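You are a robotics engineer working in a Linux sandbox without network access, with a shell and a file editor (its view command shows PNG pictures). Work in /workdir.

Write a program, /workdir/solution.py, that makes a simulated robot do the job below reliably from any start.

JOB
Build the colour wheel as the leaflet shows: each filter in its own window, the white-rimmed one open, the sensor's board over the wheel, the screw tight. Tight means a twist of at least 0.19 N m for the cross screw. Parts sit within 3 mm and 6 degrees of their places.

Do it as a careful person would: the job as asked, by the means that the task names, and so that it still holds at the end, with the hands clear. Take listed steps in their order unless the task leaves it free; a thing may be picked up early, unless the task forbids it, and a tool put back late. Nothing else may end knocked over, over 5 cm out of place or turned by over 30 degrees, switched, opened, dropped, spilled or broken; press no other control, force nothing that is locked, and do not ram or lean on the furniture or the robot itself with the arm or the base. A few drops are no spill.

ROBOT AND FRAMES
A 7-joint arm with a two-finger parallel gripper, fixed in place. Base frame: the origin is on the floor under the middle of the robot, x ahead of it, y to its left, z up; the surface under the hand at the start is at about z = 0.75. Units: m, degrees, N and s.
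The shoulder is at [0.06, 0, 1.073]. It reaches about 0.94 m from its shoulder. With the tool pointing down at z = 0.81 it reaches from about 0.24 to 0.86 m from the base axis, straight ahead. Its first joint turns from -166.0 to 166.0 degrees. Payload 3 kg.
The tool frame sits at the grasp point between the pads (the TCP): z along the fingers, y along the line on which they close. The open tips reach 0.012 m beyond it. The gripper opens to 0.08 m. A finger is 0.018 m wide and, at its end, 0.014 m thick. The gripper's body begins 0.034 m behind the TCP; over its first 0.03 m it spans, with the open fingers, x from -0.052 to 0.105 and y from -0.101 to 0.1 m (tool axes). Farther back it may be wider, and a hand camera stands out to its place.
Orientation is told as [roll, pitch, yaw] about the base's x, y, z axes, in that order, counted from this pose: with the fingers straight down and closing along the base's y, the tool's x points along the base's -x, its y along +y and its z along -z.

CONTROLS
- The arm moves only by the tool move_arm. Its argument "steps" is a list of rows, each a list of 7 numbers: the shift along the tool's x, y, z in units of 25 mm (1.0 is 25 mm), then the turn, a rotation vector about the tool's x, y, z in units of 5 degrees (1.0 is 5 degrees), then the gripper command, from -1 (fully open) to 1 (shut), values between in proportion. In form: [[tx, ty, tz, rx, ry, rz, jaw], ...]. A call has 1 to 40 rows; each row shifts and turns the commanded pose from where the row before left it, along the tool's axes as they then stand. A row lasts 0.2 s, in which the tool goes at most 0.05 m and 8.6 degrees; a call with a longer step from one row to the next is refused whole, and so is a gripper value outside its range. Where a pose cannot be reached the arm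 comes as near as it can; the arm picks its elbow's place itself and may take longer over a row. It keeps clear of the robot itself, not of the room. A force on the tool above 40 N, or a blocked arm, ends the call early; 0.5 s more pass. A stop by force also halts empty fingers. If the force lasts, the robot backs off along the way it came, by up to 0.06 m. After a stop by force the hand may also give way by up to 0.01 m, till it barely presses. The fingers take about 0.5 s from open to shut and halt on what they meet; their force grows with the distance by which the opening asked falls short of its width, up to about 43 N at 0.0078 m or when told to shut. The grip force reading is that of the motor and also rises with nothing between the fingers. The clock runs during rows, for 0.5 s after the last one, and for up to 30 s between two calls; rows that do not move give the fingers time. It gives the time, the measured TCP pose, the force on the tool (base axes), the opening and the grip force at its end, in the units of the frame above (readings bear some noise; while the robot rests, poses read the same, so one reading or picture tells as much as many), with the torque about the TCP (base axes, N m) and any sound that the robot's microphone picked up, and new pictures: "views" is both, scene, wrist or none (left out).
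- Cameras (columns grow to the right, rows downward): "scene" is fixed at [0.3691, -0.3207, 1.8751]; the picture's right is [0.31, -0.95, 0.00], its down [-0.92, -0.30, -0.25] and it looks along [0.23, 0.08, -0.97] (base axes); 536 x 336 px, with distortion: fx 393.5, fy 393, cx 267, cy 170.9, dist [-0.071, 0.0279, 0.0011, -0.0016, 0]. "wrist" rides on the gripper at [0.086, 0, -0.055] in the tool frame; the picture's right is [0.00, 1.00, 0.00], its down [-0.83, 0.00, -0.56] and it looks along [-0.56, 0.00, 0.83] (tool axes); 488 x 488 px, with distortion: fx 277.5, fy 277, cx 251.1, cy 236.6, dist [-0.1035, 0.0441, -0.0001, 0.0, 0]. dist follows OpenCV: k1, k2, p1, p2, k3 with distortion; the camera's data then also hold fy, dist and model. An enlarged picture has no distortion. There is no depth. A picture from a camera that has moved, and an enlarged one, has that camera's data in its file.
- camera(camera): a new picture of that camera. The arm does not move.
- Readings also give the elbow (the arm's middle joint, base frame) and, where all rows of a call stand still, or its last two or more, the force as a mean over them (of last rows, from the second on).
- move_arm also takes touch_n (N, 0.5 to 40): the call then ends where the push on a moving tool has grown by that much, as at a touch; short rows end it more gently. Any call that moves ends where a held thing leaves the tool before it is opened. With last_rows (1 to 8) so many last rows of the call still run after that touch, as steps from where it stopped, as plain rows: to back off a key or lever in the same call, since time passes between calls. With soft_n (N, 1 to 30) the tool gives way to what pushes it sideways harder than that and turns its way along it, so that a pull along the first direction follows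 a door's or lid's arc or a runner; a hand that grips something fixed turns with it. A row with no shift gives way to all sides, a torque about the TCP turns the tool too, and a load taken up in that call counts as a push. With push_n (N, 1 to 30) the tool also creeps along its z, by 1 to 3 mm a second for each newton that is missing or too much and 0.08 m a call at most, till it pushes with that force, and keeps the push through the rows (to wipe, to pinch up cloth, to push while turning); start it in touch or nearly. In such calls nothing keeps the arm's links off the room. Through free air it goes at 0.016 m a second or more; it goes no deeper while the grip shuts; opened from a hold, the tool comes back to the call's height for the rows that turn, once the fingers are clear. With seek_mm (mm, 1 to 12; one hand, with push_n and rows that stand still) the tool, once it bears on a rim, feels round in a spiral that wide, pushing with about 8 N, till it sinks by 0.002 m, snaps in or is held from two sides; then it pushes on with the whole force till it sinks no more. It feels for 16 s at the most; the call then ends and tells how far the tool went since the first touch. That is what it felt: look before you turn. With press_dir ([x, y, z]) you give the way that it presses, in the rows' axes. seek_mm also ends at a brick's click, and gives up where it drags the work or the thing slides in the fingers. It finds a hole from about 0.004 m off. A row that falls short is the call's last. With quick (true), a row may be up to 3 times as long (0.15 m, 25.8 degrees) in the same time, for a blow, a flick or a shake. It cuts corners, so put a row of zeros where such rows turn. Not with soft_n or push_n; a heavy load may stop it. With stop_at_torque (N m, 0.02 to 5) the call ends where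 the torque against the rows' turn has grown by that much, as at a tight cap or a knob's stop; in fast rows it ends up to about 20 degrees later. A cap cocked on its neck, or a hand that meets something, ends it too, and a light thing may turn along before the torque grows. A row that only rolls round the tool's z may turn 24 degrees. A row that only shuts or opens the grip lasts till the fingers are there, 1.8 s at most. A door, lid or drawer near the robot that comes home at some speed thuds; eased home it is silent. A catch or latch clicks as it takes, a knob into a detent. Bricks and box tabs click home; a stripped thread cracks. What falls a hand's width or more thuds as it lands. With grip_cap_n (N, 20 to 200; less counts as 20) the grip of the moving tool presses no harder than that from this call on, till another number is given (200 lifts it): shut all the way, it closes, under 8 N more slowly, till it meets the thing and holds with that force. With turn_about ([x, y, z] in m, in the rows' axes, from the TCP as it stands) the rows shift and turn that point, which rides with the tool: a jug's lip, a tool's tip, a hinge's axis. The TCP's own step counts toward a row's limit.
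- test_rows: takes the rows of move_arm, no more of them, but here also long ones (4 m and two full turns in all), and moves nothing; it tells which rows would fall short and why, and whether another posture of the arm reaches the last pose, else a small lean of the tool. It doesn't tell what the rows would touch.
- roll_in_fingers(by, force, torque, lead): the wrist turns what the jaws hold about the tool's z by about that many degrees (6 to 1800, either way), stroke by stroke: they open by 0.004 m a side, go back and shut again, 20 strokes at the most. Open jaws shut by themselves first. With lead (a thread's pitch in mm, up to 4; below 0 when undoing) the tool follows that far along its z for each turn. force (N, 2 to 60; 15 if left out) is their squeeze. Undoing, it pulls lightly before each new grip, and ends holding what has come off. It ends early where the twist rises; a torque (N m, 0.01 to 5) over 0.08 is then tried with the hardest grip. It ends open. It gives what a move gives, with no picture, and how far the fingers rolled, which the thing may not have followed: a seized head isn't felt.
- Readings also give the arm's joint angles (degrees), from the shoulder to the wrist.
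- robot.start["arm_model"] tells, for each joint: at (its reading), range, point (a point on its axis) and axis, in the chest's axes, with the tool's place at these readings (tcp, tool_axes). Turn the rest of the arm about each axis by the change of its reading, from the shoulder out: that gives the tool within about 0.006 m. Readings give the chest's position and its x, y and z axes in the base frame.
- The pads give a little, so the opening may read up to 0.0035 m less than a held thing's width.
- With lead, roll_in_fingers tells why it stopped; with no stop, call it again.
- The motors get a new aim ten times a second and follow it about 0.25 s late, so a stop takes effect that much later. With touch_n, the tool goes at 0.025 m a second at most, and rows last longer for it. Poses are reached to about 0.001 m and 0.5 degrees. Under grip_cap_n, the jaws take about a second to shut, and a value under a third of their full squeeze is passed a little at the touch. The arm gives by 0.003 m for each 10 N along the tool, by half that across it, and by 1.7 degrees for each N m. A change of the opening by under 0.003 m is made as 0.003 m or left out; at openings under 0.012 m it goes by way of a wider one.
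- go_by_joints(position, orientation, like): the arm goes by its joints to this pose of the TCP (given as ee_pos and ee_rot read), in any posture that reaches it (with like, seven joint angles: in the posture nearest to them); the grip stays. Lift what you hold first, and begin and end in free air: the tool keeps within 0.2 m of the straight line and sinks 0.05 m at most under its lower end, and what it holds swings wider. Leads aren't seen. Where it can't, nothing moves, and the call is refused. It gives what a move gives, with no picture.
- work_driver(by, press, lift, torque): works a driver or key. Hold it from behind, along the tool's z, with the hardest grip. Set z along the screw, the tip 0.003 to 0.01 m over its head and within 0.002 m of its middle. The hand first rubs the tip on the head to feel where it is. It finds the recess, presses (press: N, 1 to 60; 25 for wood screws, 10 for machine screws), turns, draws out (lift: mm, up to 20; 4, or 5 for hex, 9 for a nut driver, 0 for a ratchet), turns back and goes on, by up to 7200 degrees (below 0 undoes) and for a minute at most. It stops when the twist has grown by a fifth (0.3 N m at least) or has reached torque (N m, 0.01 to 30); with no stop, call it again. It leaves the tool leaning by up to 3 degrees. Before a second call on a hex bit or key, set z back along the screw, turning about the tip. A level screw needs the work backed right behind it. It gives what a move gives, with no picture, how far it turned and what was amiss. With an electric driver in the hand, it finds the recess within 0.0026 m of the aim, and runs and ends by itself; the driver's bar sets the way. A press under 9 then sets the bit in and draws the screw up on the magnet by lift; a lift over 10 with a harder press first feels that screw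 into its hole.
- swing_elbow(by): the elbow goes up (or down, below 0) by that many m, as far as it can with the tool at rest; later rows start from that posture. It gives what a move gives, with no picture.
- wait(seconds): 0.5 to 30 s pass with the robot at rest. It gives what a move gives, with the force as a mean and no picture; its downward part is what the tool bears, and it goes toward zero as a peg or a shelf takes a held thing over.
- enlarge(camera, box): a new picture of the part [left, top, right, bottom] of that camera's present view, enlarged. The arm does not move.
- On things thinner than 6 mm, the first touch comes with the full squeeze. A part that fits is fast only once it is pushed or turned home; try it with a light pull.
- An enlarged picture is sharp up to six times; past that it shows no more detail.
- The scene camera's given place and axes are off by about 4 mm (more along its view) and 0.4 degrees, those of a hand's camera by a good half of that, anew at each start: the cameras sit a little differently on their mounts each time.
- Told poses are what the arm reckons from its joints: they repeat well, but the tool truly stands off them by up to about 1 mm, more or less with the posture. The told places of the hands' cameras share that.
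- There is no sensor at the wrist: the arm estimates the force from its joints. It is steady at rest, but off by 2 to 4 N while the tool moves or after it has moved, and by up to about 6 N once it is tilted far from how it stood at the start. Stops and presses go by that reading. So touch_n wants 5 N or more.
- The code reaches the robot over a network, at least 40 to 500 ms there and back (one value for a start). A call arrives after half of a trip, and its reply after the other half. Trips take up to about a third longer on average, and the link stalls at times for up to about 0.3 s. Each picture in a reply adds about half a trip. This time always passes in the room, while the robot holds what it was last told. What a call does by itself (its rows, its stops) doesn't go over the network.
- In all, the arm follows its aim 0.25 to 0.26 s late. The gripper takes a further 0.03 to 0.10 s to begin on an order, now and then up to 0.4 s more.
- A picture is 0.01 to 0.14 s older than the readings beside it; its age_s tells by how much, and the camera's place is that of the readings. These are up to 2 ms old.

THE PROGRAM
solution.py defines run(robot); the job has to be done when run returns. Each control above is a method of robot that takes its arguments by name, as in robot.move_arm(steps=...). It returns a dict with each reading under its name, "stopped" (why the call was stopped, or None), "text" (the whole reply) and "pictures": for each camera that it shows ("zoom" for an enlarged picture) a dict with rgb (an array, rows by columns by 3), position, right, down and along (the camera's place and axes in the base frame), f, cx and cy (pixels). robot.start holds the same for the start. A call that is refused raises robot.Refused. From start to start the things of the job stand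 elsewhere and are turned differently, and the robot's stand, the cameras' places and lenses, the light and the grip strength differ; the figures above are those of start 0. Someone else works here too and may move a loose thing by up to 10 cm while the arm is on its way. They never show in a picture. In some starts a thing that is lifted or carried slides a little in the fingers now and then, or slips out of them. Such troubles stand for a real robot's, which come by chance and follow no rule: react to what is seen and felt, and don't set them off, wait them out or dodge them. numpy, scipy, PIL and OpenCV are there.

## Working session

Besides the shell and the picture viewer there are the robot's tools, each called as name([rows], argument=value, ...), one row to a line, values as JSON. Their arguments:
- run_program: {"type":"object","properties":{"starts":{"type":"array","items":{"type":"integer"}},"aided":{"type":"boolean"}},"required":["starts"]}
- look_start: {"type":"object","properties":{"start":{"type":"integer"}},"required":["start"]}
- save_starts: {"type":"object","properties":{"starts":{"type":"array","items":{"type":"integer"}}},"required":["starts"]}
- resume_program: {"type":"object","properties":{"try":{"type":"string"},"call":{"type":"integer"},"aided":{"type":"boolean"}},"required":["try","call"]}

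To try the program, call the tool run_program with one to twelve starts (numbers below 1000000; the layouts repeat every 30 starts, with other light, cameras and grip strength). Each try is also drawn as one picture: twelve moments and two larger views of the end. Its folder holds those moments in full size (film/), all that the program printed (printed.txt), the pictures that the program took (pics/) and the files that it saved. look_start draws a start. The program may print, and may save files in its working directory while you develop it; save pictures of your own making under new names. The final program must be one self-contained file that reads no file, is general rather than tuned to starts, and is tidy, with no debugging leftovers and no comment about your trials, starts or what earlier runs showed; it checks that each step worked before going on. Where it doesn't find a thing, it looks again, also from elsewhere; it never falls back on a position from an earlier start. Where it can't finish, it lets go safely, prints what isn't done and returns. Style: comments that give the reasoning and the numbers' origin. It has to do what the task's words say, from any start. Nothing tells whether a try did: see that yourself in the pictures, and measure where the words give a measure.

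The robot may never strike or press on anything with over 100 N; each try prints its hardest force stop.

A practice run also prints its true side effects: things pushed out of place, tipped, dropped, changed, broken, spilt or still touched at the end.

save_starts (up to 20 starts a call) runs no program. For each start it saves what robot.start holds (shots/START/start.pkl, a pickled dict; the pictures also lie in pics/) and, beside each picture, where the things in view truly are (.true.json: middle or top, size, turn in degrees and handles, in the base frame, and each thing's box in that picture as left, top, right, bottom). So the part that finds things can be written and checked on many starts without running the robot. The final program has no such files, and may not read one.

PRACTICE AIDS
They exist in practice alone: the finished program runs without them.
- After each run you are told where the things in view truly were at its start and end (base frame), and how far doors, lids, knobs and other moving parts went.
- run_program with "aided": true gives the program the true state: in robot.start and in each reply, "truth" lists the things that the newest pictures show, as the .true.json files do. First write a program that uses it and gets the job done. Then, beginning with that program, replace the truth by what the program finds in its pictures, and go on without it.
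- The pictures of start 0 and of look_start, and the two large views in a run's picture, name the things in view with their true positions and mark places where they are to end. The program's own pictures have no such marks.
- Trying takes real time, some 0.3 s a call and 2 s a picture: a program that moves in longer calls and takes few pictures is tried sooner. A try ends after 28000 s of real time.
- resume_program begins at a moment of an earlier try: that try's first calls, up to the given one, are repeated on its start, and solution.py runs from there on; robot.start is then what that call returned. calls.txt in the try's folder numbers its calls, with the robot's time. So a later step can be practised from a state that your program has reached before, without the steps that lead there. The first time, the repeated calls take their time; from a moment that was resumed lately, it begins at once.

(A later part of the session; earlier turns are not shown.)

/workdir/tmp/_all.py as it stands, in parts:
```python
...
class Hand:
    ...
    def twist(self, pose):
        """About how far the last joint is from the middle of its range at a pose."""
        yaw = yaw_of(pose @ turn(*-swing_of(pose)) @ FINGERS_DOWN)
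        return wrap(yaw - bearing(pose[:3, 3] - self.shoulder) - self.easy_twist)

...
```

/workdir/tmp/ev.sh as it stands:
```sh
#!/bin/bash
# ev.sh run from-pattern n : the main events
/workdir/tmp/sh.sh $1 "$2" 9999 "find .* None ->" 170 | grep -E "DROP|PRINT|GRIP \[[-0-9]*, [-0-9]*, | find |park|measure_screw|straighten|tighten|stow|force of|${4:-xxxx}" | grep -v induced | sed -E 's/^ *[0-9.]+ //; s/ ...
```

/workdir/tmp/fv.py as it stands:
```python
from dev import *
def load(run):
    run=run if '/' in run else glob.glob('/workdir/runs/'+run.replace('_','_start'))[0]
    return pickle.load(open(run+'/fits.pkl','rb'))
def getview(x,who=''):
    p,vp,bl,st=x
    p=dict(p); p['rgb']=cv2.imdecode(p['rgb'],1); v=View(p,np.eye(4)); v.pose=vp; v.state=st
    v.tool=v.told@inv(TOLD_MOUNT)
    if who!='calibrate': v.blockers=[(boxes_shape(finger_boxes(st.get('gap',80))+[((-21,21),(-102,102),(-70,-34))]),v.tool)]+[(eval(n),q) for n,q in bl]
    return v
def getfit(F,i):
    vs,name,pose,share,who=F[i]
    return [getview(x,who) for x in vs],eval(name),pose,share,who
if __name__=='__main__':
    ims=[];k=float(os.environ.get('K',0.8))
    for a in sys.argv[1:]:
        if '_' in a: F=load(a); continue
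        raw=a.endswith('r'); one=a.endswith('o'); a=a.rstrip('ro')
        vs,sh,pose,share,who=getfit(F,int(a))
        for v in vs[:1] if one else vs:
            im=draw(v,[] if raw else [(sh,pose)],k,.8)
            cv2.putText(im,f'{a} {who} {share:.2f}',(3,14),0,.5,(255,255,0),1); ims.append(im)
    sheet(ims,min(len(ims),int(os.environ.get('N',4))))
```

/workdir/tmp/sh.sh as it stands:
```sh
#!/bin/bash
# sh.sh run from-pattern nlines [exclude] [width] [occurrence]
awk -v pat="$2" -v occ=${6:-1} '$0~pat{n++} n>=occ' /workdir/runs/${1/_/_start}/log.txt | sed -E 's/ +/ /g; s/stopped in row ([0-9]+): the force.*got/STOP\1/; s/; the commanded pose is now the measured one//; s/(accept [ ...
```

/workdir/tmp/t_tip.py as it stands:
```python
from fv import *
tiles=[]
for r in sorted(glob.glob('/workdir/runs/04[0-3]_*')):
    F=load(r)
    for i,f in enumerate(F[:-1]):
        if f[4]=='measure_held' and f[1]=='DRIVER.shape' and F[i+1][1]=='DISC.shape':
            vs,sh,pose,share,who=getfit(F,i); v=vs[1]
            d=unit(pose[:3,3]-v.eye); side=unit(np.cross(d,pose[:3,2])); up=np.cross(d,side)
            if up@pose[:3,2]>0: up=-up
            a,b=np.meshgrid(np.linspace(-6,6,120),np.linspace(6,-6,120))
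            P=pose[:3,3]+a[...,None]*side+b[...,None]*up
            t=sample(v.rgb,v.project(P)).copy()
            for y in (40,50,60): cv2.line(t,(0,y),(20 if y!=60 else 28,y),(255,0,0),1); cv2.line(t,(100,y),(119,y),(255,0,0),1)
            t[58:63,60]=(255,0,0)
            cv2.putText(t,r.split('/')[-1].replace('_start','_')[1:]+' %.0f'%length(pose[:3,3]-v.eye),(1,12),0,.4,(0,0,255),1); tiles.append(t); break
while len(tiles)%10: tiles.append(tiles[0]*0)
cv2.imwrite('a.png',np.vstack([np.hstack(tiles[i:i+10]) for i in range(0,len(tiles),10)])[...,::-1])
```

run_program(starts=[85,61,117,69,115,72])

```text
start 85: the program ran to its end; ended at 1191 s after 619 calls; force stops 0; side effects: none; picture: runs/044_start85/film.png
truly, at the start (base frame, m): shaft spacer middle [0.732, 0.022, 0.756], turned -18.0 degrees; wheel disc middle [0.421, -0.035, 0.757], turned 172.0 degrees; red filter middle [0.639, -0.398, 0.758], turned 2.0 degrees; orange filter middle [0.524, -0.635, 0.758], turned -167.0 degrees; yellow filter middle [0.601, -0.634, 0.758], turned 44.0 degrees; green filter middle [0.433, -0.245, 0.758], turned 102.0 degrees; teal filter middle [0.57, -0.471, 0.758], turned -9.0 degrees; blue filter middle [0.525, -0.568, 0.758], turned 77.0 degrees; purple filter middle [0.522, -0.516, 0.758], turned 86.0 degrees; pink filter middle [0.758, -0.301, 0.758], turned 63.0 degrees; retaining disc middle [0.625, 0.23, 0.756], turned 105.0 degrees; home sensor middle [0.706, 0.098, 0.764], turned 66.0 degrees; cooling fan middle [0.566, 0.068, 0.757], turned -2.0 degrees; screw holder middle [0.695, -0.36, 0.758], turned -90.0 degrees
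truly, at the end (base frame, m): wheel disc middle [0.625, -0.15, 0.814], turned -88.0 degrees; red filter middle [0.588, -0.184, 0.813], turned 4.0 degrees; orange filter middle [0.618, -0.2, 0.813], turned 15.0 degrees; yellow filter middle [0.651, -0.193, 0.813], turned 17.0 degrees; green filter middle [0.673, -0.166, 0.813], turned 24.0 degrees; teal filter middle [0.671, -0.132, 0.813], turned -57.0 degrees; blue filter middle [0.649, -0.107, 0.813], turned 98.0 degrees; purple filter middle [0.615, -0.102, 0.813], turned 67.0 degrees; pink filter middle [0.586, -0.119, 0.813], turned 86.0 degrees; retaining disc middle [0.625, -0.15, 0.827], turned 68.0 degrees; home sensor middle [0.617, -0.23, 0.809], turned -90.0 degrees; cooling fan middle [0.675, -0.253, 0.803], turned -90.0 degrees; cross screw middle [0.625, -0.15, 0.828], turned -102.0 degrees; leaflet middle [0.935, -0.186, 0.883], turned -82.0 degrees; screw holder middle [0.692, -0.361, 0.758], turned -91.0 degrees; cross screwdriver middle [0.74, -0.521, 0.851], turned -58.0 degrees
The colour wheel is built.

start 61: the program ran to its end; ended at 1356 s after 701 calls; force stops 0; side effects: none; picture: runs/044_start61/film.png
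truly, at the start (base frame, m): shaft spacer middle [0.524, -0.128, 0.756], turned 48.0 degrees; wheel disc middle [0.44, -0.321, 0.757], turned -135.0 degrees; red filter middle [0.017, -0.526, 0.758], turned -106.0 degrees; orange filter middle [0.253, -0.391, 0.758], turned 154.0 degrees; yellow filter middle [0.2, -0.61, 0.758], turned -49.0 degrees; green filter middle [0.0, -0.737, 0.758], turned 172.0 degrees; teal filter middle [0.182, -0.544, 0.758], turned -72.0 degrees; blue filter middle [0.072, -0.705, 0.758], turned 102.0 degrees; purple filter middle [0.123, -0.647, 0.758], turned 154.0 degrees; pink filter middle [0.527, -0.582, 0.758], turned 161.0 degrees; retaining disc middle [0.576, -0.401, 0.756], turned -165.0 degrees; home sensor middle [0.664, -0.47, 0.764], turned 46.0 degrees; cooling fan middle [0.711, -0.341, 0.757], turned -39.0 degrees
truly, at the end (base frame, m): wheel disc middle [0.371, -0.513, 0.814], turned -134.0 degrees; red filter middle [0.321, -0.51, 0.813], turned -92.0 degrees; orange filter middle [0.331, -0.543, 0.813], turned 161.0 degrees; yellow filter middle [0.36, -0.561, 0.813], turned 148.0 degrees; green filter middle [0.393, -0.557, 0.813], turned 97.0 degrees; teal filter middle [0.417, -0.533, 0.813], turned 3.0 degrees; blue filter middle [0.419, -0.499, 0.813], turned 128.0 degrees; purple filter middle [0.399, -0.472, 0.813], turned 180.0 degrees; pink filter middle [0.366, -0.463, 0.813], turned -153.0 degrees; retaining disc middle [0.371, -0.513, 0.827], turned 170.0 degrees; home sensor middle [0.309, -0.564, 0.809], turned -135.0 degrees; cooling fan middle [0.334, -0.621, 0.803], turned -135.0 degrees; cross screw middle [0.371, -0.513, 0.828], turned 95.0 degrees; leaflet middle [0.581, -0.756,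 0.883], turned -134.0 degrees; screw holder middle [0.271, -0.708, 0.758], turned -136.0 degrees; cross screwdriver middle [0.182, -0.796, 0.851], turned -117.0 degrees
green filter: it is no longer where it was
The colour wheel is built.

start 117: the program ran to its end; ended at 1250 s after 650 calls; force stops 0; side effects: none; picture: runs/044_start117/film.png
truly, at the start (base frame, m): shaft spacer middle [0.798, 0.08, 0.756], turned -1.0 degrees; wheel disc middle [0.586, 0.18, 0.757], turned -46.0 degrees; red filter middle [0.862, 0.069, 0.758], turned -163.0 degrees; orange filter middle [0.552, -0.314, 0.758], turned -113.0 degrees; yellow filter middle [0.726, -0.316, 0.758], turned -107.0 degrees; green filter middle [0.783, -0.004, 0.758], turned 143.0 degrees; teal filter middle [0.57, -0.376, 0.758], turned -31.0 degrees; blue filter middle [0.419, -0.108, 0.758], turned -57.0 degrees; purple filter middle [0.54, -0.011, 0.758], turned 20.0 degrees; pink filter middle [0.82, -0.168, 0.758], turned -77.0 degrees; retaining disc middle [0.798, 0.242, 0.756], turned 163.0 degrees; home sensor middle [0.55, 0.332, 0.764], turned -38.0 degrees; cooling fan middle [0.64, 0.421, 0.757], turned -18.0 degrees
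truly, at the end (base frame, m): wheel disc middle [0.675, 0.0, 0.814], turned -89.0 degrees; red filter middle [0.638, -0.033, 0.813], turned 168.0 degrees; orange filter middle [0.668, -0.049, 0.813], turned -52.0 degrees; yellow filter middle [0.701, -0.043, 0.813], turned 35.0 degrees; green filter middle [0.723, -0.016, 0.813], turned 53.0 degrees; teal filter middle [0.722, 0.018, 0.813], turned 50.0 degrees; blue filter middle [0.699, 0.044, 0.813], turned -55.0 degrees; purple filter middle [0.666, 0.049, 0.813], turned 51.0 degrees; pink filter middle [0.636, 0.032, 0.813], turned -57.0 degrees; retaining disc middle [0.675, 0.0, 0.827], turned 149.0 degrees; home sensor middle [0.667, -0.08, 0.809], turned -90.0 degrees; cooling fan middle [0.725, -0.103, 0.803], turned -90.0 degrees; cross screw middle [0.675, 0.0, 0.828], turned -113.0 degrees; leaflet middle [1.003, 0.079, 0.883], turned -90.0 degrees; screw holder middle [0.739, -0.211, 0.758], turned -90.0 degrees; cross screwdriver middle [0.807, -0.364, 0.851], turned -112.0 degrees
The colour wheel is built.

start 69: the program ran to its end; ended at 2261 s after 918 calls; force stops 0; side effects: none; picture: runs/044_start69/film.png
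truly, at the start (base frame, m): shaft spacer middle [0.612, 0.54, 0.756], turned -83.0 degrees; wheel disc middle [0.203, 0.581, 0.757], turned 48.0 degrees; red filter middle [0.415, 0.313, 0.758], turned 169.0 degrees; orange filter middle [0.557, 0.296, 0.758], turned 111.0 degrees; yellow filter middle [0.669, 0.11, 0.758], turned 146.0 degrees; green filter middle [0.343, 0.464, 0.758], turned -112.0 degrees; teal filter middle [0.393, 0.209, 0.758], turned 95.0 degrees; blue filter middle [0.712, 0.201, 0.758], turned 144.0 degrees; purple filter middle [0.634, 0.264, 0.758], turned 120.0 degrees; pink filter middle [0.387, 0.364, 0.758], turned -153.0 degrees; retaining disc middle [0.376, 0.692, 0.756], turned -11.0 degrees; home sensor middle [0.411, 0.817, 0.764], turned -7.0 degrees; cooling fan middle [0.245, 0.708, 0.757], turned 122.0 degrees; cross screw middle [0.582, 0.245, 0.759], turned -178.0 degrees
truly, at the end (base frame, m): wheel disc middle [0.477, 0.477, 0.814], turned -45.0 degrees; red filter middle [0.473, 0.427, 0.813], turned -64.0 degrees; orange filter middle [0.506, 0.436, 0.813], turned 115.0 degrees; yellow filter middle [0.526, 0.464, 0.813], turned 43.0 degrees; green filter middle [0.523, 0.498, 0.813], turned 4.0 degrees; teal filter middle [0.498, 0.522, 0.813], turned -10.0 degrees; blue filter middle [0.464, 0.525, 0.813], turned -101.0 degrees; purple filter middle [0.437, 0.505, 0.813], turned -84.0 degrees; pink filter middle [0.427, 0.473, 0.813], turned 115.0 degrees; retaining disc middle [0.477, 0.477, 0.827], turned -63.0 degrees; home sensor middle [0.529, 0.415, 0.809], turned -45.0 degrees; cooling fan middle [0.585, 0.44, 0.803], turned 45.0 degrees; cross screw middle [0.477, 0.477, 0.828], turned 127.0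 degrees; screw holder middle [0.672, 0.373, 0.758], turned -44.0 degrees; cross screwdriver middle [0.797, 0.357, 0.851], turned -54.0 degrees; leaflet middle [0.699, 0.761, 0.883], turned -43.0 degrees
wheel disc: it does not stay straight
The colour wheel is built.

start 115: the program ran to its end; ended at 1378 s after 645 calls; force stops 0; side effects: none; picture: runs/044_start115/film.png
truly, at the start (base frame, m): shaft spacer middle [0.732, 0.023, 0.756], turned -18.0 degrees; wheel disc middle [0.421, -0.035, 0.757], turned 172.0 degrees; red filter middle [0.64, -0.398, 0.758], turned 2.0 degrees; orange filter middle [0.524, -0.635, 0.758], turned -167.0 degrees; yellow filter middle [0.601, -0.633, 0.758], turned 44.0 degrees; green filter middle [0.433, -0.245, 0.758], turned 102.0 degrees; teal filter middle [0.57, -0.471, 0.758], turned -9.0 degrees; blue filter middle [0.526, -0.568, 0.758], turned 77.0 degrees; purple filter middle [0.522, -0.516, 0.758], turned 86.0 degrees; pink filter middle [0.758, -0.301, 0.758], turned 63.0 degrees; retaining disc middle [0.625, 0.23, 0.756], turned 105.0 degrees; home sensor middle [0.706, 0.098, 0.764], turned 66.0 degrees; cooling fan middle [0.566, 0.068, 0.757], turned -2.0 degrees; cross screw middle [0.536, -0.41, 0.759], turned 10.0 degrees; screw holder middle [0.695, -0.36, 0.758], turned -90.0 degrees
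truly, at the end (base frame, m): wheel disc middle [0.625, -0.15, 0.814], turned -89.0 degrees; red filter middle [0.587, -0.183, 0.813], turned 8.0 degrees; orange filter middle [0.616, -0.2, 0.813], turned -179.0 degrees; yellow filter middle [0.65, -0.193, 0.813], turned -35.0 degrees; green filter middle [0.672, -0.167, 0.813], turned 23.0 degrees; teal filter middle [0.671, -0.133, 0.813], turned -134.0 degrees; blue filter middle [0.649, -0.107, 0.813], turned 35.0 degrees; purple filter middle [0.616, -0.101, 0.813], turned 67.0 degrees; pink filter middle [0.586, -0.118, 0.813], turned -49.0 degrees; retaining disc middle [0.625, -0.15, 0.827], turned 65.0 degrees; home sensor middle [0.617, -0.23, 0.809], turned -90.0 degrees; cooling fan middle [0.675, -0.253, 0.803], turned -90.0 degrees; cross screw middle [0.625, -0.15, 0.828], turned -133.0 degrees; leaflet middle [0.935, -0.185, 0.883], turned -82.0 degrees; screw holder middle [0.692, -0.36, 0.758], turned -89.0 degrees; cross screwdriver middle [0.74, -0.521, 0.851], turned -75.0 degrees
orange filter: stopped in row 21: the held thing left the tool; the commanded pose is now the measured one
teal filter: stopped in row 11: the held thing left the tool; the commanded pose is now the measured one
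The colour wheel is built.

start 72: the program ran to its end; ended at 1523 s after 687 calls; force stops 0; side effects: none; picture: runs/044_start72/film.png
truly, at the start (base frame, m): shaft spacer middle [0.7, 0.075, 0.756], turned 85.0 degrees; wheel disc middle [0.48, 0.075, 0.757], turned 47.0 degrees; red filter middle [0.447, -0.237, 0.758], turned -170.0 degrees; orange filter middle [0.759, -0.36, 0.758], turned -2.0 degrees; yellow filter middle [0.576, -0.354, 0.758], turned -159.0 degrees; green filter middle [0.774, -0.149, 0.758], turned -12.0 degrees; teal filter middle [0.545, -0.503, 0.758], turned -102.0 degrees; blue filter middle [0.789, -0.213, 0.758], turned 104.0 degrees; purple filter middle [0.761, -0.309, 0.758], turned -133.0 degrees; pink filter middle [0.681, 0.018, 0.758], turned -136.0 degrees; retaining disc middle [0.709, 0.215, 0.756], turned 136.0 degrees; home sensor middle [0.615, 0.008, 0.764], turned -169.0 degrees; cooling fan middle [0.944, 0.076, 0.757], turned 144.0 degrees; cross screw middle [0.444, -0.073, 0.759], turned 127.0 degrees
truly, at the end (base frame, m): wheel disc middle [0.625, -0.15, 0.814], turned -89.0 degrees; red filter middle [0.587, -0.183, 0.813], turned -169.0 degrees; orange filter middle [0.617, -0.199, 0.813], turned -51.0 degrees; yellow filter middle [0.651, -0.192, 0.813], turned 42.0 degrees; green filter middle [0.672, -0.167, 0.813], turned -122.0 degrees; teal filter middle [0.671, -0.132, 0.813], turned -11.0 degrees; blue filter middle [0.649, -0.106, 0.813], turned 105.0 degrees; purple filter middle [0.615, -0.101, 0.813], turned -121.0 degrees; pink filter middle [0.586, -0.119, 0.813], turned -145.0 degrees; retaining disc middle [0.625, -0.15, 0.827], turned 109.0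 degrees; home sensor middle [0.617, -0.23, 0.809], turned -90.0 degrees; cooling fan middle [0.675, -0.253, 0.803], turned 90.0 degrees; cross screw middle [0.625, -0.15, 0.828], turned 170.0 degrees; leaflet middle [0.944, -0.216, 0.883], turned -86.0 degrees; screw holder middle [0.689, -0.359, 0.758], turned -90.0 degrees; cross screwdriver middle [0.689, -0.506, 0.851], turned 7.0 degrees
home sensor: the hand cannot get at it
The colour wheel is built.
```

```bash
cd /workdir && cat > tmp/wy.sh <<'EOF'
#!/bin/bash
# wheel yaws and driver calls of runs
for r in "$@"; do echo -n "${r#runs/0}: " | sed 's/start//'; awk '/measure_screw/{n++} n>=1' $r/log.txt | grep -E "accept wheel|PRINT wheel|review -> [a-z]|c[0-9]+ +work" | sed -E 's/ +/ /g; s/.*no recess.*/N/; s/.*slid off.*/S/; s/.*work.*turned: (-?[0-9]+).*twist.*/t\1/; s/.*work.*stopped.*/?/; s/.*work.*turned.*/~/; s/accept wheel disc \[[^]]*\] -> (True|False) off \[[-0-9.]+ [-0-9.]+ [-0-9.]+ [-0-9.]+ [-0-9.]+ /\1/; s/True//; s/^ ?[0-9.]+ c[0-9]+ //; s/[0-9]\]//; s/PRINT.*/P/; s/review -> //; s/ filter//g' | tr '\n' ' ' | cut -c1-220; done
EOF
chmod +x tmp/wy.sh; tmp/wy.sh runs/044*; cd tmp; python3 t_hold.py 044; ./ev.sh 044_72 ">>> install home" 14 "choose_grip" | cut -c1-140
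```

```text
44_115: 0.4 N ~ t246 t0 0.4 0.4 0.4 
44_117: 5.4 0.1 1.3 ~ ~ t92 t0 1.2 1.2 1.2 
44_61: 0.3 1.3 ~ t660 t5 1.4 1.3 1.4 
44_69: -11.6 2.0 N N ? ~ t57 t5 -16.2 -16.2 -13.9 -11.6 -9.6 -7.7 -6.1 -4.6 P -3.0 -1.7 0.4 t5 -0.0 -0.0 -0.0 
44_72: -2.2 1.2 ~ ~ t0 1.2 1.2 1.2 
44_85: -0.6 1.8 ~ ~ t5 1.8 1.8 1.8 
044_115 28.1 t3.7 dir-7 >27.3; 28.5 t8.3 dir-2 >30.4;
044_117 27.3 t4.0 dir+5 >27.2; 27.2 t4.0 dir-3 >27.3; 27.9 t3.9 dir-9 >29.0;
044_61 27.3 t4.2 dir-20 >27.5; 27.8 t3.9 dir-7 >30.2;
044_69 27.1 t3.9 dir+0 >27.1; 27.1 t3.9 dir-1 >27.3; 27.1 t4.2 dir-6 >27.4; 27.1 t4.0 dir+3 >27.4; 27.1 t3.9 dir-1 >27.1;
044_72 27.4 t4.0 dir-11 >28.1; 28.9 t4.6 dir-7 >28.1;
044_85 27.2 t3.6 dir-15 >27.6; 28.4 t3.5 dir-7 >28.8;
c618 choose_grip -> None
c618 choose_grip -> None
c618 PRINT home sensor: the hand cannot get at it
c622 choose_grip -> None
c623 GRIP [270, -8, 0, 0, 0, 0] twist 55.0 spare 244.5 clear 8.8
c635 park -> None
c649 find home sensor (614.1 38.5 764.0) -> [614.1 37.9 751.6 0.6 0.3 -176.5]
c650 GRIP [180, 0] twist -45.5 spare 243.8 clear 6.6
c687 PRINT The colour wheel is built.
```

```bash
cd /workdir && grep -E "c[0-9]+ +work" runs/044_start69/log.txt | sed -E 's/ +/ /g; s/\{[^}]*\}//; s/ J [-0-9 ]*//; s/ F \([^)]*\)//' | cut -c1-200 | head -4; tmp/sh.sh 044_69 ">>> aim_driver" 999 "test|best_turn|enla" 200 | grep -E "measure_held ->|steer" | sed -E 's/^ ?[0-9.]+ //' | head -8; tmp/sh.sh 044_72 ">>> install home" 24 "test|best_turn|enla|fit#|accept" 130 | sed -E 's/^ ?[0-9.]+ //; s/ F .*//' | head -16;  cd tmp; sed -e "s/04\[0-3\]_\*/044_*[59]/" -e "s/; break//" t_tip.py | sed -e "s/v=vs\[1\]/v=vs[1]; tool=v.told@inv(TOLD_MOUNT); new=search([v],DRIVER_TIP,[pose],grid(6,.25,(tool[:3,:2]*[1,.12]).T),.4,1)[0]; dx=(new-pose)[:3,3]@tool[:3,0]; pose=new/" -e "s/'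 %.0f'%length(pose\[:3,3\]-v.eye)/' %.1f'%dx/" > t_tip4.py; python3 t_tip4.py
```

```text
 990.1 c464 work 0  (474.7 473.5 1004.8) (-1.6 -1.3 165.9) gap 27.1 turned: 0.0 | stopped: the bit has found no recess
1030.3 c473 work 0  (473.0 475.8 1002.4) (-1.6 -1.2 -35.3) gap 27.1 turned: 61.0 | stopped: the bit has found no recess
1090.0 c482 work 0  (457.0 487.3 986.5) (-1.9 -1.5 24.3) gap 27.1 turned: 190.0 | stopped: the bit has left its recess
1235.5 c526 work 0  (475.6 475.8 1003.9) (-0.1 -0.3 -28.7) gap 27.1 turned: 868.0
c459 measure_held -> None [0.01 0.52 -165.41 0.05 0.27 -119.96] gap 27.10
c463 steer 0.60 -> None miss [0.34 0.23 0.07 0.10 -0.20 0.03]
c468 measure_held -> None [0.85 1.92 -165.45 0.54 0.68 -119.95] gap 27.10
c472 steer 0.60 -> None miss [-0.11 0.62 0.21 0.20 -0.10 -0.17]
c477 measure_held -> None [-0.58 0.05 -165.18 -0.16 0.16 -119.95] gap 27.10
c481 steer 0.60 -> None miss [-0.14 0.01 0.14 -0.00 -0.10 -0.27]
c486 measure_held -> None [13.70 2.55 -164.53 5.28 -1.74 -119.87] gap 27.10
c491 steer 0.60 -> None miss [0.48 -0.07 0.09 0.10 -0.00 -0.17]
c615 >>> install home sensor
c616 move 14 (759.8 -5.7 1074.5) (-0.2 15.1 -0.5)
c618 recognise home sensor (978.9 -1.4 750.0) -> [996.03 -10.47 750.00 -0.00 -0.00 -176.28]
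c618 find home sensor None -> [996.03 -10.47 750.00 -0.00 -0.00 -176.28]
c618 choose_grip -> None
c618 choose_grip -> None
c618 PRINT home sensor: the hand cannot get at it
c618 >>> free_hand
c619 move 6 (760.3 -5.5 1099.4) (-0.2 15.0 -0.5)
c619 >>> install home sensor
c620 move 10 (655.7 11.9 1074.7) (0.1 15.1 1.3)
c622 recognise home sensor (617.6 10.8 750.0) -> [612.17 10.13 750.00 -0.00 -0.00 -168.75]
c622 find home sensor None -> [612.17 10.13 750.00 -0.00 -0.00 -168.75]
c622 choose_grip -> None
c623 choose_grip ,,, -> GRIP [270, -8, 0, 0, 0, 0] twist 55.08 spare 244.53 clear 8.86
c624 move 18 (616.9 11.4 798.6) (0.1 8.0 101.1)
```

View /workdir/tmp/a.png

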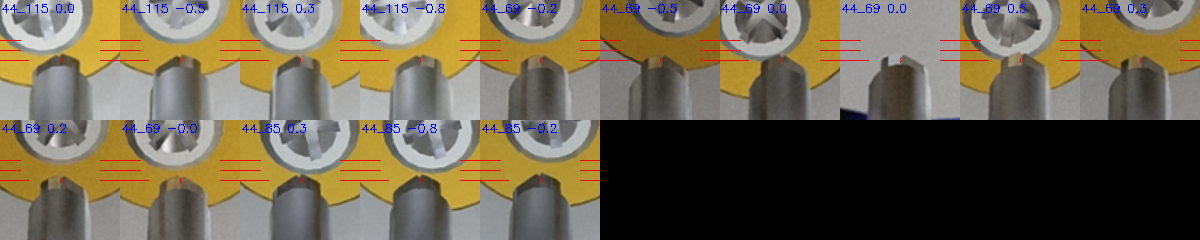

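```bash
cd /workdir && ls src tmp | head -100 && wc -l src/* && cat src/80_job.py | head -330
```

```text
src:
00_doc.py
10_geometry.py
20_shape.py
30_things.py
40_vision.py
50_hand.py
60_survey.py
70_room.py
80_job.py
90_job.py

tmp:
_all.py
a.png
b.png
base.pkl
cat.py
catch.sh
clean_043.py
dev.py
e.py
e1.py
e2.py
ed.py
ev.sh
fv.py
g0.txt
g1.txt
g2.txt
lay.pkl
lg.sh
lib0.py
lint.py
m_base.py
m_bin.py
m_drv.py
m_fing.py
m_fing2.py
m_parts.py
mk.sh
o1.txt
o2.txt
off.py
scr.py
sh.sh
sheet.py
sheet0.png
sheet1.png
sheet2.png
src_025
src_027
src_036
surv.pkl
t_ag.py
t_al.py
t_bun.py
t_cal.py
t_col.py
t_err.py
t_fam.py
t_fix.py
t_grip.py
t_hold.py
t_hold2.py
t_j.py
t_l5.py
t_lay.py
t_leaf.py
t_leaf2.py
t_leaf3.py
t_pin.py
t_rev.py
t_scr.py
t_st.py
t_stow.py
t_tip.py
t_tip2.py
t_tip3.py
t_tip4.py
t_top.py
t_wyaw.py
tips.pkl
tr.py
tri.py
tri2.py
v1.py
wy.sh
x_drop.py
x_drv.py
x_exp.py
x_log.py
x_res.py
x_survey.py
x_w.py
    14 src/00_doc.py
    81 src/10_geometry.py
   160 src/20_shape.py
   217 src/30_things.py
   224 src/40_vision.py
   281 src/50_hand.py
   281 src/60_survey.py
   264 src/70_room.py
   423 src/80_job.py
   426 src/90_job.py
  2371 total
# ----------------------------------------------------------------------------
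# Looking round.
# ----------------------------------------------------------------------------

LOOKOUT = TABLE + 325           # the hand passes over everything here; the leaflet is 280 high
LEVEL = [4, 4, 1, 0, 0, 6]      # slack of a fit for something whose tilt is known


class Finder:
    """Moves the hand camera about to learn where things are."""

    def __init__(self, hand, room):
        self.hand, self.room = hand, room
        self.records = []

    def look(self, point=None, radius=None):
        """A picture in which the known things hide what is behind them."""
        view = self.hand.look(point, radius)
        view.blockers += [thing for thing in self.room.known() if thing[0] is not FOOT]
        return view

    def close_up(self, part, pose, margin=10):
        return self.look(carry(pose, part.middle), part.extent + margin)

    def look_out(self, angle, radius):
        """Bring the camera high above a spot, tilted so that it looks nearly straight down."""
        hand = self.hand

        def go(out):
            goal = tool_pose([*(hand.shoulder + out * heading(angle))[:2], LOOKOUT], angle, -15)
            if self.room.stand is None:
                high = shift(z=max(0, LOOKOUT - hand.aim[2, 3])) @ hand.aim
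                hand.move(hand.between(high, goal, 45), rest=2)
            else:
                self.room.travel(goal, margin=25)

        if abs(hand.elbow_drift) > 35:
            go(540)     # the upper arm stands nearly upright, so the hand hardly moves with it
            hand.centre_elbow()
        go(np.clip(radius, 430, 700))

    def look_over(self, point):
        out = (point - self.hand.shoulder)[:2]
        self.look_out(bearing(out), length(out) + 40)

    def look_round(self, point, radius, wanted=()):
        """Three views from different sides of the ball of that radius round a point.

        The sides are chosen so that the fewest of the wanted points are hidden.
        """
        hand, room, views = self.hand, self.room, []
        out = (point - hand.shoulder)[:2]
        above = [*(hand.shoulder[:2] + unit(out) * min(length(out), 760)),
                 point[2] + max(70, 1.2 * radius)]
        tools = {aside: room.raised(tool_pose(above, bearing(out) + aside), 25)
                 for aside in range(-75, 176, 25)}
        hidden = {aside: sum(room.hidden(spot, (tool @ hand.mount)[:3, 3]) for spot in wanted)
                  for aside, tool in tools.items()}
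        sides = min(itertools.combinations(tools, 3),
                    key=lambda three: sum(map(hidden.get, three)) - min(*np.diff(three), 75) / 15)
        hand.opening = FULL_GAP
        for aside in sides[::-1] if hand.wound > hand.twist(tools[sides[1]]) else sides:
            room.travel(room.raised(tools[aside], 25))
            views.append(self.look(point, radius))
        return views

    def stations(self, aside=0.0):
        """Lookouts that cover the table in two sweeps; a view is some 60 degrees of arc wide."""
        hand = self.hand
        first, last = table_bearings(hand.robot.start["pictures"]["scene"], hand.shoulder)
        angles = np.linspace(first, last, int((last - first) / 32) + 2) + aside
        if bearing(hand.pose[:3, 3] - hand.shoulder) > angles.mean():
            angles = angles[::-1]
        return [(angle, 570) for angle in angles] + [(angle, 700) for angle in angles[::-1]]

    def survey(self):
        """Find the stand, what must not be touched, and whatever lies about."""
        room, views = self.room, []
        for aside in (0, 16, -8):
            for station in self.stations(aside):
                self.look_out(*station)
                views.append(self.hand.look())
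            chart = Chart(views)
            if room.stand is None:
                room.stand = chart.stand()
            if room.stand is not None:
                break
        else:
            raise Trouble("the stand with the motor's shaft is nowhere to be seen")
        room.table = chart.table()
        found = {LEAFLET: chart.leaflet(room.stand),
                 BLOCK: chart.solid(BLOCK_WITH_DRIVER, is_wood),
                 BIN: chart.solid(BIN, is_bin),
                 HOLDER: next(iter(chart.patches(is_wood, 10, (52, 40), count=1)), None)}
        room.fixtures.update({shape: pose for shape, pose in found.items() if pose is not None})
        if BLOCK in room.fixtures:
            room.fixtures.setdefault(DRIVER.shape, room.fixtures[BLOCK] @ DRIVER.seat)
        blobs = [blob for view in views for blob in room.notice(view)]
        room.blobs = []
        for blob in sorted(blobs, key=lambda blob: blob.range):
            if all(length(blob.place - other.place) > 10 or blob.size > 1.3 * other.size
                   for other in room.blobs):
                room.blobs.append(blob)

    def align_camera(self):
        """Calibrate the camera's direction on the stand's plate, a large and sharp target."""
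        hand, stand, middle = self.hand, self.room.stand, [*np.mean(PLATE, axis=0), PLATE_TOP]
        views = self.look_round(carry(stand, middle), 135)
        for _ in range(2):      # its place and its direction are each found given the other
            hand.calibrate()
            for view in views:
                view.pose = view.told @ hand.correction
            fits = [fit([view], STAND, stand, [5, 5, 3, 1, 1, 1], 4, middle) for view in views]
            if min(share for _, share in fits) > 0.5:
                hand.align(views, [carry(pose, middle) for pose, _ in fits])

    def record(self, *poses):
        """Take views of the things at these poses, to tell later what has fallen onto them."""
        self.records = []
        for pose in poses:
            self.look_over(pose[:3, 3])
            self.records.append(self.hand.look())

    def recognise(self, part, place):
        """The part's pose if an enlarged picture shows it standing there on the table."""
        view = self.close_up(part, shift(*place), 20)
        step = max(0.8, part.radius / 25)
        poses = [upright(*place, yaw) for yaw in range(0, part.period or 1, 8)]
        guesses = search([view], part.shape, poses, grid(14 + part.radius / 5, step), step, 5)
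        pose, share = best_fit([view], part.shape, guesses, LEVEL)
        if share < 0.55 or place[2] > TABLE + 2:
            return None
        if part is WHEEL:
            pose = by_white_rim(view, pose)
        # From afar its direction is seen better than its range, which the table's height gives.
        pose[:3, 3] = view.on_plane(view.project(pose[:3, 3]), TABLE)
        return pose if painted(view, part, pose) else None

    def pin_down(self, part, place):
        """The part's pose if views from three sides show it lying there, any way round."""
        middle = place + HALF_HEIGHT * UP
        views = self.look_round(middle, part.extent + 20, middle + ring(part.size / 3, 0))
        return find_fallen(views, part, middle)

    def prospects(self, part, last_seen, aside):
        """Views and what they show: of where the part or its like was seen, of what it may
        have fallen onto, then of all the table.
        """
        hand, room = self.hand, self.room
        likely = sorted(room.blobs, key=lambda blob: blob.unlike(part))[:3]
        for place in [blob.place for blob in likely] if last_seen is None else [last_seen]:
            self.look_over(place)
            view = hand.look(np.r_[place[:2], TABLE], 140 + part.extent)
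            yield view, room.notice(view)
        for before in self.records if last_seen is not None else ():
            room.travel(hand.tool_in(before), margin=25)
            view = hand.look()
            yield view, find_changes(before, view, room.known())
            if part in FILTERS.values():
                its_colour = part.paint[0][1](*hsv(view.rgb))
                yield view, gather_blobs(view, view.open & its_colour, room.known())
        for station in self.stations(aside):
            self.look_out(*station)
            view = hand.look()
            yield view, room.notice(view)

    def find(self, part, last_seen=None):
        """The part's pose. One that has not been handled or missed yet most likely stands."""
        passes = [(self.recognise, 1.5, 0), (self.pin_down, 1.3, 16), (self.pin_down, 2.5, -8)]
        for identify, limit, aside in passes[last_seen is not None:]:
            tried = []
            for view, blobs in self.prospects(part, last_seen, aside):
                for blob in sorted(blobs, key=lambda blob: blob.unlike(part))[:4]:
                    if blob.unlike(part) > limit or any(length(blob.place - place) < 4
                                                        for place in tried):
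                        continue
                    tried.append(blob.place)
                    pose = identify(part, blob.place)
                    if pose is not None:
                        self.room.notice(view, [(part.shape, pose)])
                        self.room.forget(part, pose)
                        return pose
        raise Trouble("it is nowhere to be seen")

    def confirm(self, part, pose):
        """Measure a part from close by, just before it is gripped."""
        view = self.close_up(part, pose)
        if len(view.outline(part.shape, pose)[0]) < 40:
            return pose         # hidden from here, so the last measurement has to do
        guesses = search([view], part.shape, [pose], grid(6, 0.6), 0.6)
        pose, share = best_fit([view], part.shape, guesses, LEVEL, 1.5, part.middle, True)
        if share < 0.4 or part in FILTERS.values() and not painted(view, part, pose):
            raise Trouble("it is no longer where it was")
        return pose

    def inspect(self, part, guess, views):
        """Whether the views show the part on its seat. If so, its place is noted."""
        if part is WHEEL:
            return self.inspect_wheel(views)
        guesses = search(views, part.shape, [guess], grid(2.5, 0.5), 0.5) + [guess]
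        tilt = 0 if part is SCREW else 2    # its hole holds it upright
        slack = [1, 1, 1, tilt, tilt, 3 if part.period else 0]
        pose, share = best_fit(views, part.shape, guesses, slack, 1.5, part.middle)
        coloured_right = part not in FILTERS.values() or any(painted(view, part, pose)
                                                             for view in views)
        return share > 0.4 and coloured_right and self.room.accept(part, pose)

    def inspect_wheel(self, views):
        """It may stand anywhere in its play. Its filters turn with it, and hide most of it."""
        room = self.room
        filters = [part for part in FILTERS.values() if part in room.fitted]
        shape = wheel_shape([part.seat[:2, 3] for part in filters])
        turning = [part.shape for part in (WHEEL, *filters)]
        for view in views:
            view.blockers = [thing for thing in view.blockers if thing[0] not in turning]
        turned = [room.seat(WHEEL) @ turn(z=yaw) for yaw in ticks(WHEEL_PLAY + 2, 1)]
        guesses = search(views, shape, turned, grid(2.4, 0.8), 0.8)
        pose, share = best_fit(views, shape, guesses, [1, 1, 1, 2, 2, 3], 1.5, WHEEL.middle)
        seated = share > 0.4 and room.accept(WHEEL, pose)
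        for view in views:
            view.blockers += [thing for thing in room.known() if thing[0] in turning]
        return seated

    def review(self):
        """Look the build over from three sides. Gives the parts that are not on their seats."""
        room = self.room
        views = self.look_round(carry(room.stand, [25, 0, FLAT_TOP]), 105)
        room.stand = fit(views, STAND, room.stand, [2, 2, 1, 0.3, 0.3, 0.4])[0]
        # The wheel's height vouches for the hidden spacer, and the screw is measured close up.
        return [part for part in PARTS if part in room.fitted and part not in (SPACER, SCREW)
                and not self.inspect(part, room.pose_of(part), views)]

    def find_socket(self, socket, yaw):
        """Measure the tool block or the holder anew, and search the table if it has gone.

        Gives the screwdriver's pose, with that yaw, if it stands in there.
        """
        room = self.room
        name, _, bottom, _ = SOCKETS[socket]
        for _ in range(3):
            pose = room.fixtures.get(socket)
            if pose is not None:
                views = self.look_round(carry(pose, 100 * UP), 125)
                turned = [pose @ turn(z=by) for by in range(-12, 13, 3)]
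                guesses = search(views, socket, turned, grid(20, 2), 2)
                pose, share = best_fit(views, socket, guesses, LEVEL, reach=3)
                if share > 0.5:
                    break
            self.survey()
        else:
            raise Trouble(f"the {name} is nowhere to be seen")
        room.fixtures[socket] = pose
        foot = upright(*carry(pose, bottom * UP), yaw_of(pose) if yaw is None else yaw)
        leaning = [foot @ turn(*by) for by in grid(7, 0.7)]     # as far as the holes allow
        guesses = search(views, DRIVER.shape, leaning, np.zeros((1, 3)), 2)
        pose, share = best_fit(views, DRIVER.shape, guesses, [1, 1, 1, 2, 2, 0])
        return pose if share > 0.5 and any(painted(view, DRIVER, pose) for view in views) else None


# ----------------------------------------------------------------------------
# Picking up, carrying and setting down.
# ----------------------------------------------------------------------------

class Handler:
    """Grips parts and moves them about."""

    def __init__(self, robot):
        self.robot = robot
        self.hand = Hand(robot)
        self.room = Room(self.hand)
        self.finder = Finder(self.hand, self.room)
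        self.part = None        # what is in the fingers
        self.held = np.eye(4)   # and its pose in the tool's frame
        self.last_seen = {}     # part: where it was when it was last reached for or carried

    def choose_grip(self, pose, grips):
        """The first of the grips that the arm itself finds in reach."""
        return next((grip for grip in grips[:12] if self.hand.can_reach(pose @ grip.tool)), None)

    def go(self, goal):
        """Take the hand, and at half speed the part in it, to a pose in free air."""
        load = carry(self.held, self.part.cloud) if self.part else None
        if not self.room.travel(goal, load):
            raise Trouble(self.hand.reply["stopped"] or "the hand did not get where it was to go")

    def steer(self, goal, tolerance=0.3):
        """Bring the tool gently to a pose, as exactly as its sticking joints allow.

        What counts is the place of the held part's foot, or else of the TCP. Each correction
        scatters by up to 1 mm, so the demand is eased a little from one to the next.
        """
        hand, foot = self.hand, self.held[:3, 3]
        for easing in np.linspace(0, 0.5, 11):
            if not hand.move([goal], pace=5, rest=2, touch_n=12):
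                self.room.snags.append(goal)
                raise Trouble(hand.reply["stopped"] or "the hand met something in its way")
            miss = carry(goal, foot) - carry(hand.pose, foot)
            if length(miss * [1, 1, 0.5]) < tolerance + easing:
                break
            goal = shift(*miss) @ hand.pose

    def rise(self, height):
        self.hand.move([shift(z=height) @ self.hand.aim], pace=8, rest=2)

    def lower(self, tool):
        """Go straight down to a pose's height or a touch. Tells how far above it that ended."""
        hand = self.hand
        hand.move([shift(z=tool[2, 3] - hand.aim[2, 3]) @ hand.aim], pace=2, rest=2, touch_n=8)
        return hand.pose[2, 3] - tool[2, 3]

    def reach_round(self, part, pose, grip):
        """Bring the open fingers round the part, looking again on the way. Gives its pose."""
        self.last_seen[part] = carry(pose, part.middle)
        self.hand.opening = grip.opening
        self.go(hover(part, pose, pose @ grip.tool))
        pose = self.finder.confirm(part, pose)
        self.steer(hover(part, pose, pose @ grip.tool), 2.0)
        self.steer(pose @ grip.tool, 0.6)
        return pose

    def grasp(self, part, pose, grip):
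        hand = self.hand
        pose = self.reach_round(part, pose, grip)
        if grip.opening == FULL_GAP:        # one finger sweeps the part along, so go slowly
            for opening in np.arange(FULL_GAP - 7, part.width, -7):
                hand.set_jaw(opening, rest=1)
        hand.set_jaw(0)
        if abs(hand.gap - grip.width) > 5:
            hand.set_jaw(grip.opening)
            raise Trouble("the jaws have not closed on it as they should")
```

```bash
cd /workdir && sed -n 330,423p src/80_job.py
```

```text
            raise Trouble("the jaws have not closed on it as they should")
        self.part, self.held = part, inv(hand.pose) @ pose @ grip.tool @ inv(grip.shut)

    def holds(self):
        return self.part is not None and self.hand.gap > self.part.width / 3

    def measure_held(self):
        """See how the part sits in the fingers; it may have slid since it was last seen."""
        hand, part = self.hand, self.part
        if not self.holds():
            raise Trouble("it is not in the fingers")
        views = [self.finder.close_up(part, hand.pose @ self.held, 12)]
        tool = hand.tool_in(views[0])
        if len(views[0].outline(part.shape, tool @ self.held)[0]) < 10:
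            return              # hidden from here, so the last measurement has to do
        if part is DRIVER:      # its tip matters most, and is small in a picture of the whole
            views.append(self.finder.look(carry(tool, self.held[:3, 3]), 25))
        slack = [1, 1, 1, 3, 3, 3 if part.period else 0]
        pivot = carry(inv(self.held), PADS)
        fine = min(4.0, 100 / part.extent)      # a tilt that moves its edges by under 2 mm
        # First a small slide is looked for, then a large one. The pads let it turn about their y.
        for slide, step, swing in ((5, 0.5, 5), (12, 1.0, 30)):
            angles = itertools.product(ticks(4, fine), ticks(swing, fine))
            tilted = [tool @ about_pads(x, y) @ self.held for x, y in angles]
            guesses = search(views, part.shape, tilted, grid(slide, step, tool[:3, [0, 2]].T), step)
            pose, share = best_fit(views, part.shape, guesses + [tool @ self.held], slack,
                                   2 * step, pivot)
            if share > 0.6:
                break
        if share < 0.4:
            raise Trouble("it does not sit in the fingers as it was gripped")
        self.held = inv(tool) @ pose

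    def measure_below(self, shape, pose, mouth, slack, play=0):
        """Measure what the held part goes onto from where the hand is, which cancels its errors.

        Gives None if that is not to be seen. It may have turned by `play`.
        """
        views = [self.finder.look(), self.finder.look(mouth, 30)]
        for view in views:
            view.blockers.append((self.part.shape, self.hand.tool_in(view) @ self.held))
        turned = [pose @ turn(z=yaw) for yaw in range(-play, play + 1)]
        guesses = search(views[:1], shape, turned, grid(5, 0.7), 0.7) + [pose]
        pose, share = best_fit(views, shape, guesses, slack, pivot=carry(inv(pose), mouth))
        return pose if share > 0.4 else None

    def let_go(self, part, pose):
        hand = self.hand
        hand.set_jaw(max(hand.gap, part.width) + PLAY)
        self.part, self.held = None, np.eye(4)
        self.last_seen[part] = carry(pose, part.middle)
        hand.move([hover(part, pose, hand.aim, 14)], pace=12, rest=2)

    def best_turn(self, seat, step=10):
        """Of the turns in which the held part fits a seat, the best that the arm can reach."""
        part = self.part
        turns = part.turns(step)
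        tools = [seat @ turned @ inv(self.held) for turned in turns]
        eases = [self.room.ease(tool, part.width + PLAY) for tool in tools]
        for best in np.argsort(eases)[::-1][:8]:
            tool = tools[best]
            if eases[best] > -15 and self.hand.can_reach(shift(z=part.clear + 14) @ tool, tool):
                return turns[best]
        return None

    def park(self):
        """Set the held part down on a free spot, as upright as the grip allows.

        A part that is upside down is laid on its side first, and so is the screwdriver.
        """
        hand, room, part = self.hand, self.room, self.part
        lean, wish = lean_of(inv(self.held)), hand.wound
        if abs(lean) > 55:      # it will lie on its side; crosswise, it can be taken from both ends
            wish = np.copysign(90, wish)
        if abs(lean) > 100 or part is DRIVER:
            lean -= 90 if lean > -20 else -90
        load = np.vstack([carry(self.held, part.corners), finger_cloud(part.width)])
        for spot in room.free_spots(carry(hand.pose, PADS), min(part.extent + 45, 120))[:12]:
            for twist in sorted(range(-110, 111, 22), key=lambda twist: abs(twist - wish)):
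                tool = hand.posed(spot, twist, np.zeros(3)) @ turn(y=-np.clip(lean, *LOW_LEANS))
                tool = shift(z=TABLE - carry(tool, load)[:, 2].min()) @ tool
                pose = tool @ self.held
                if room.ease(tool, hand.gap + PLAY) <= 0 or not hand.can_reach(tool):
                    continue
                if part.faces and tilt_of(pose) < 30 and not room.plain_grips(
                        part, upright(*pose[:2, 3], TABLE, yaw_of(pose)), [0], room.seat(part)):
                    continue
                self.go(shift(z=12) @ tool)
                self.lower(shift(z=-2) @ tool)
                self.let_go(part, pose)
                return
        raise Trouble("there is no free spot to set it down on")
```

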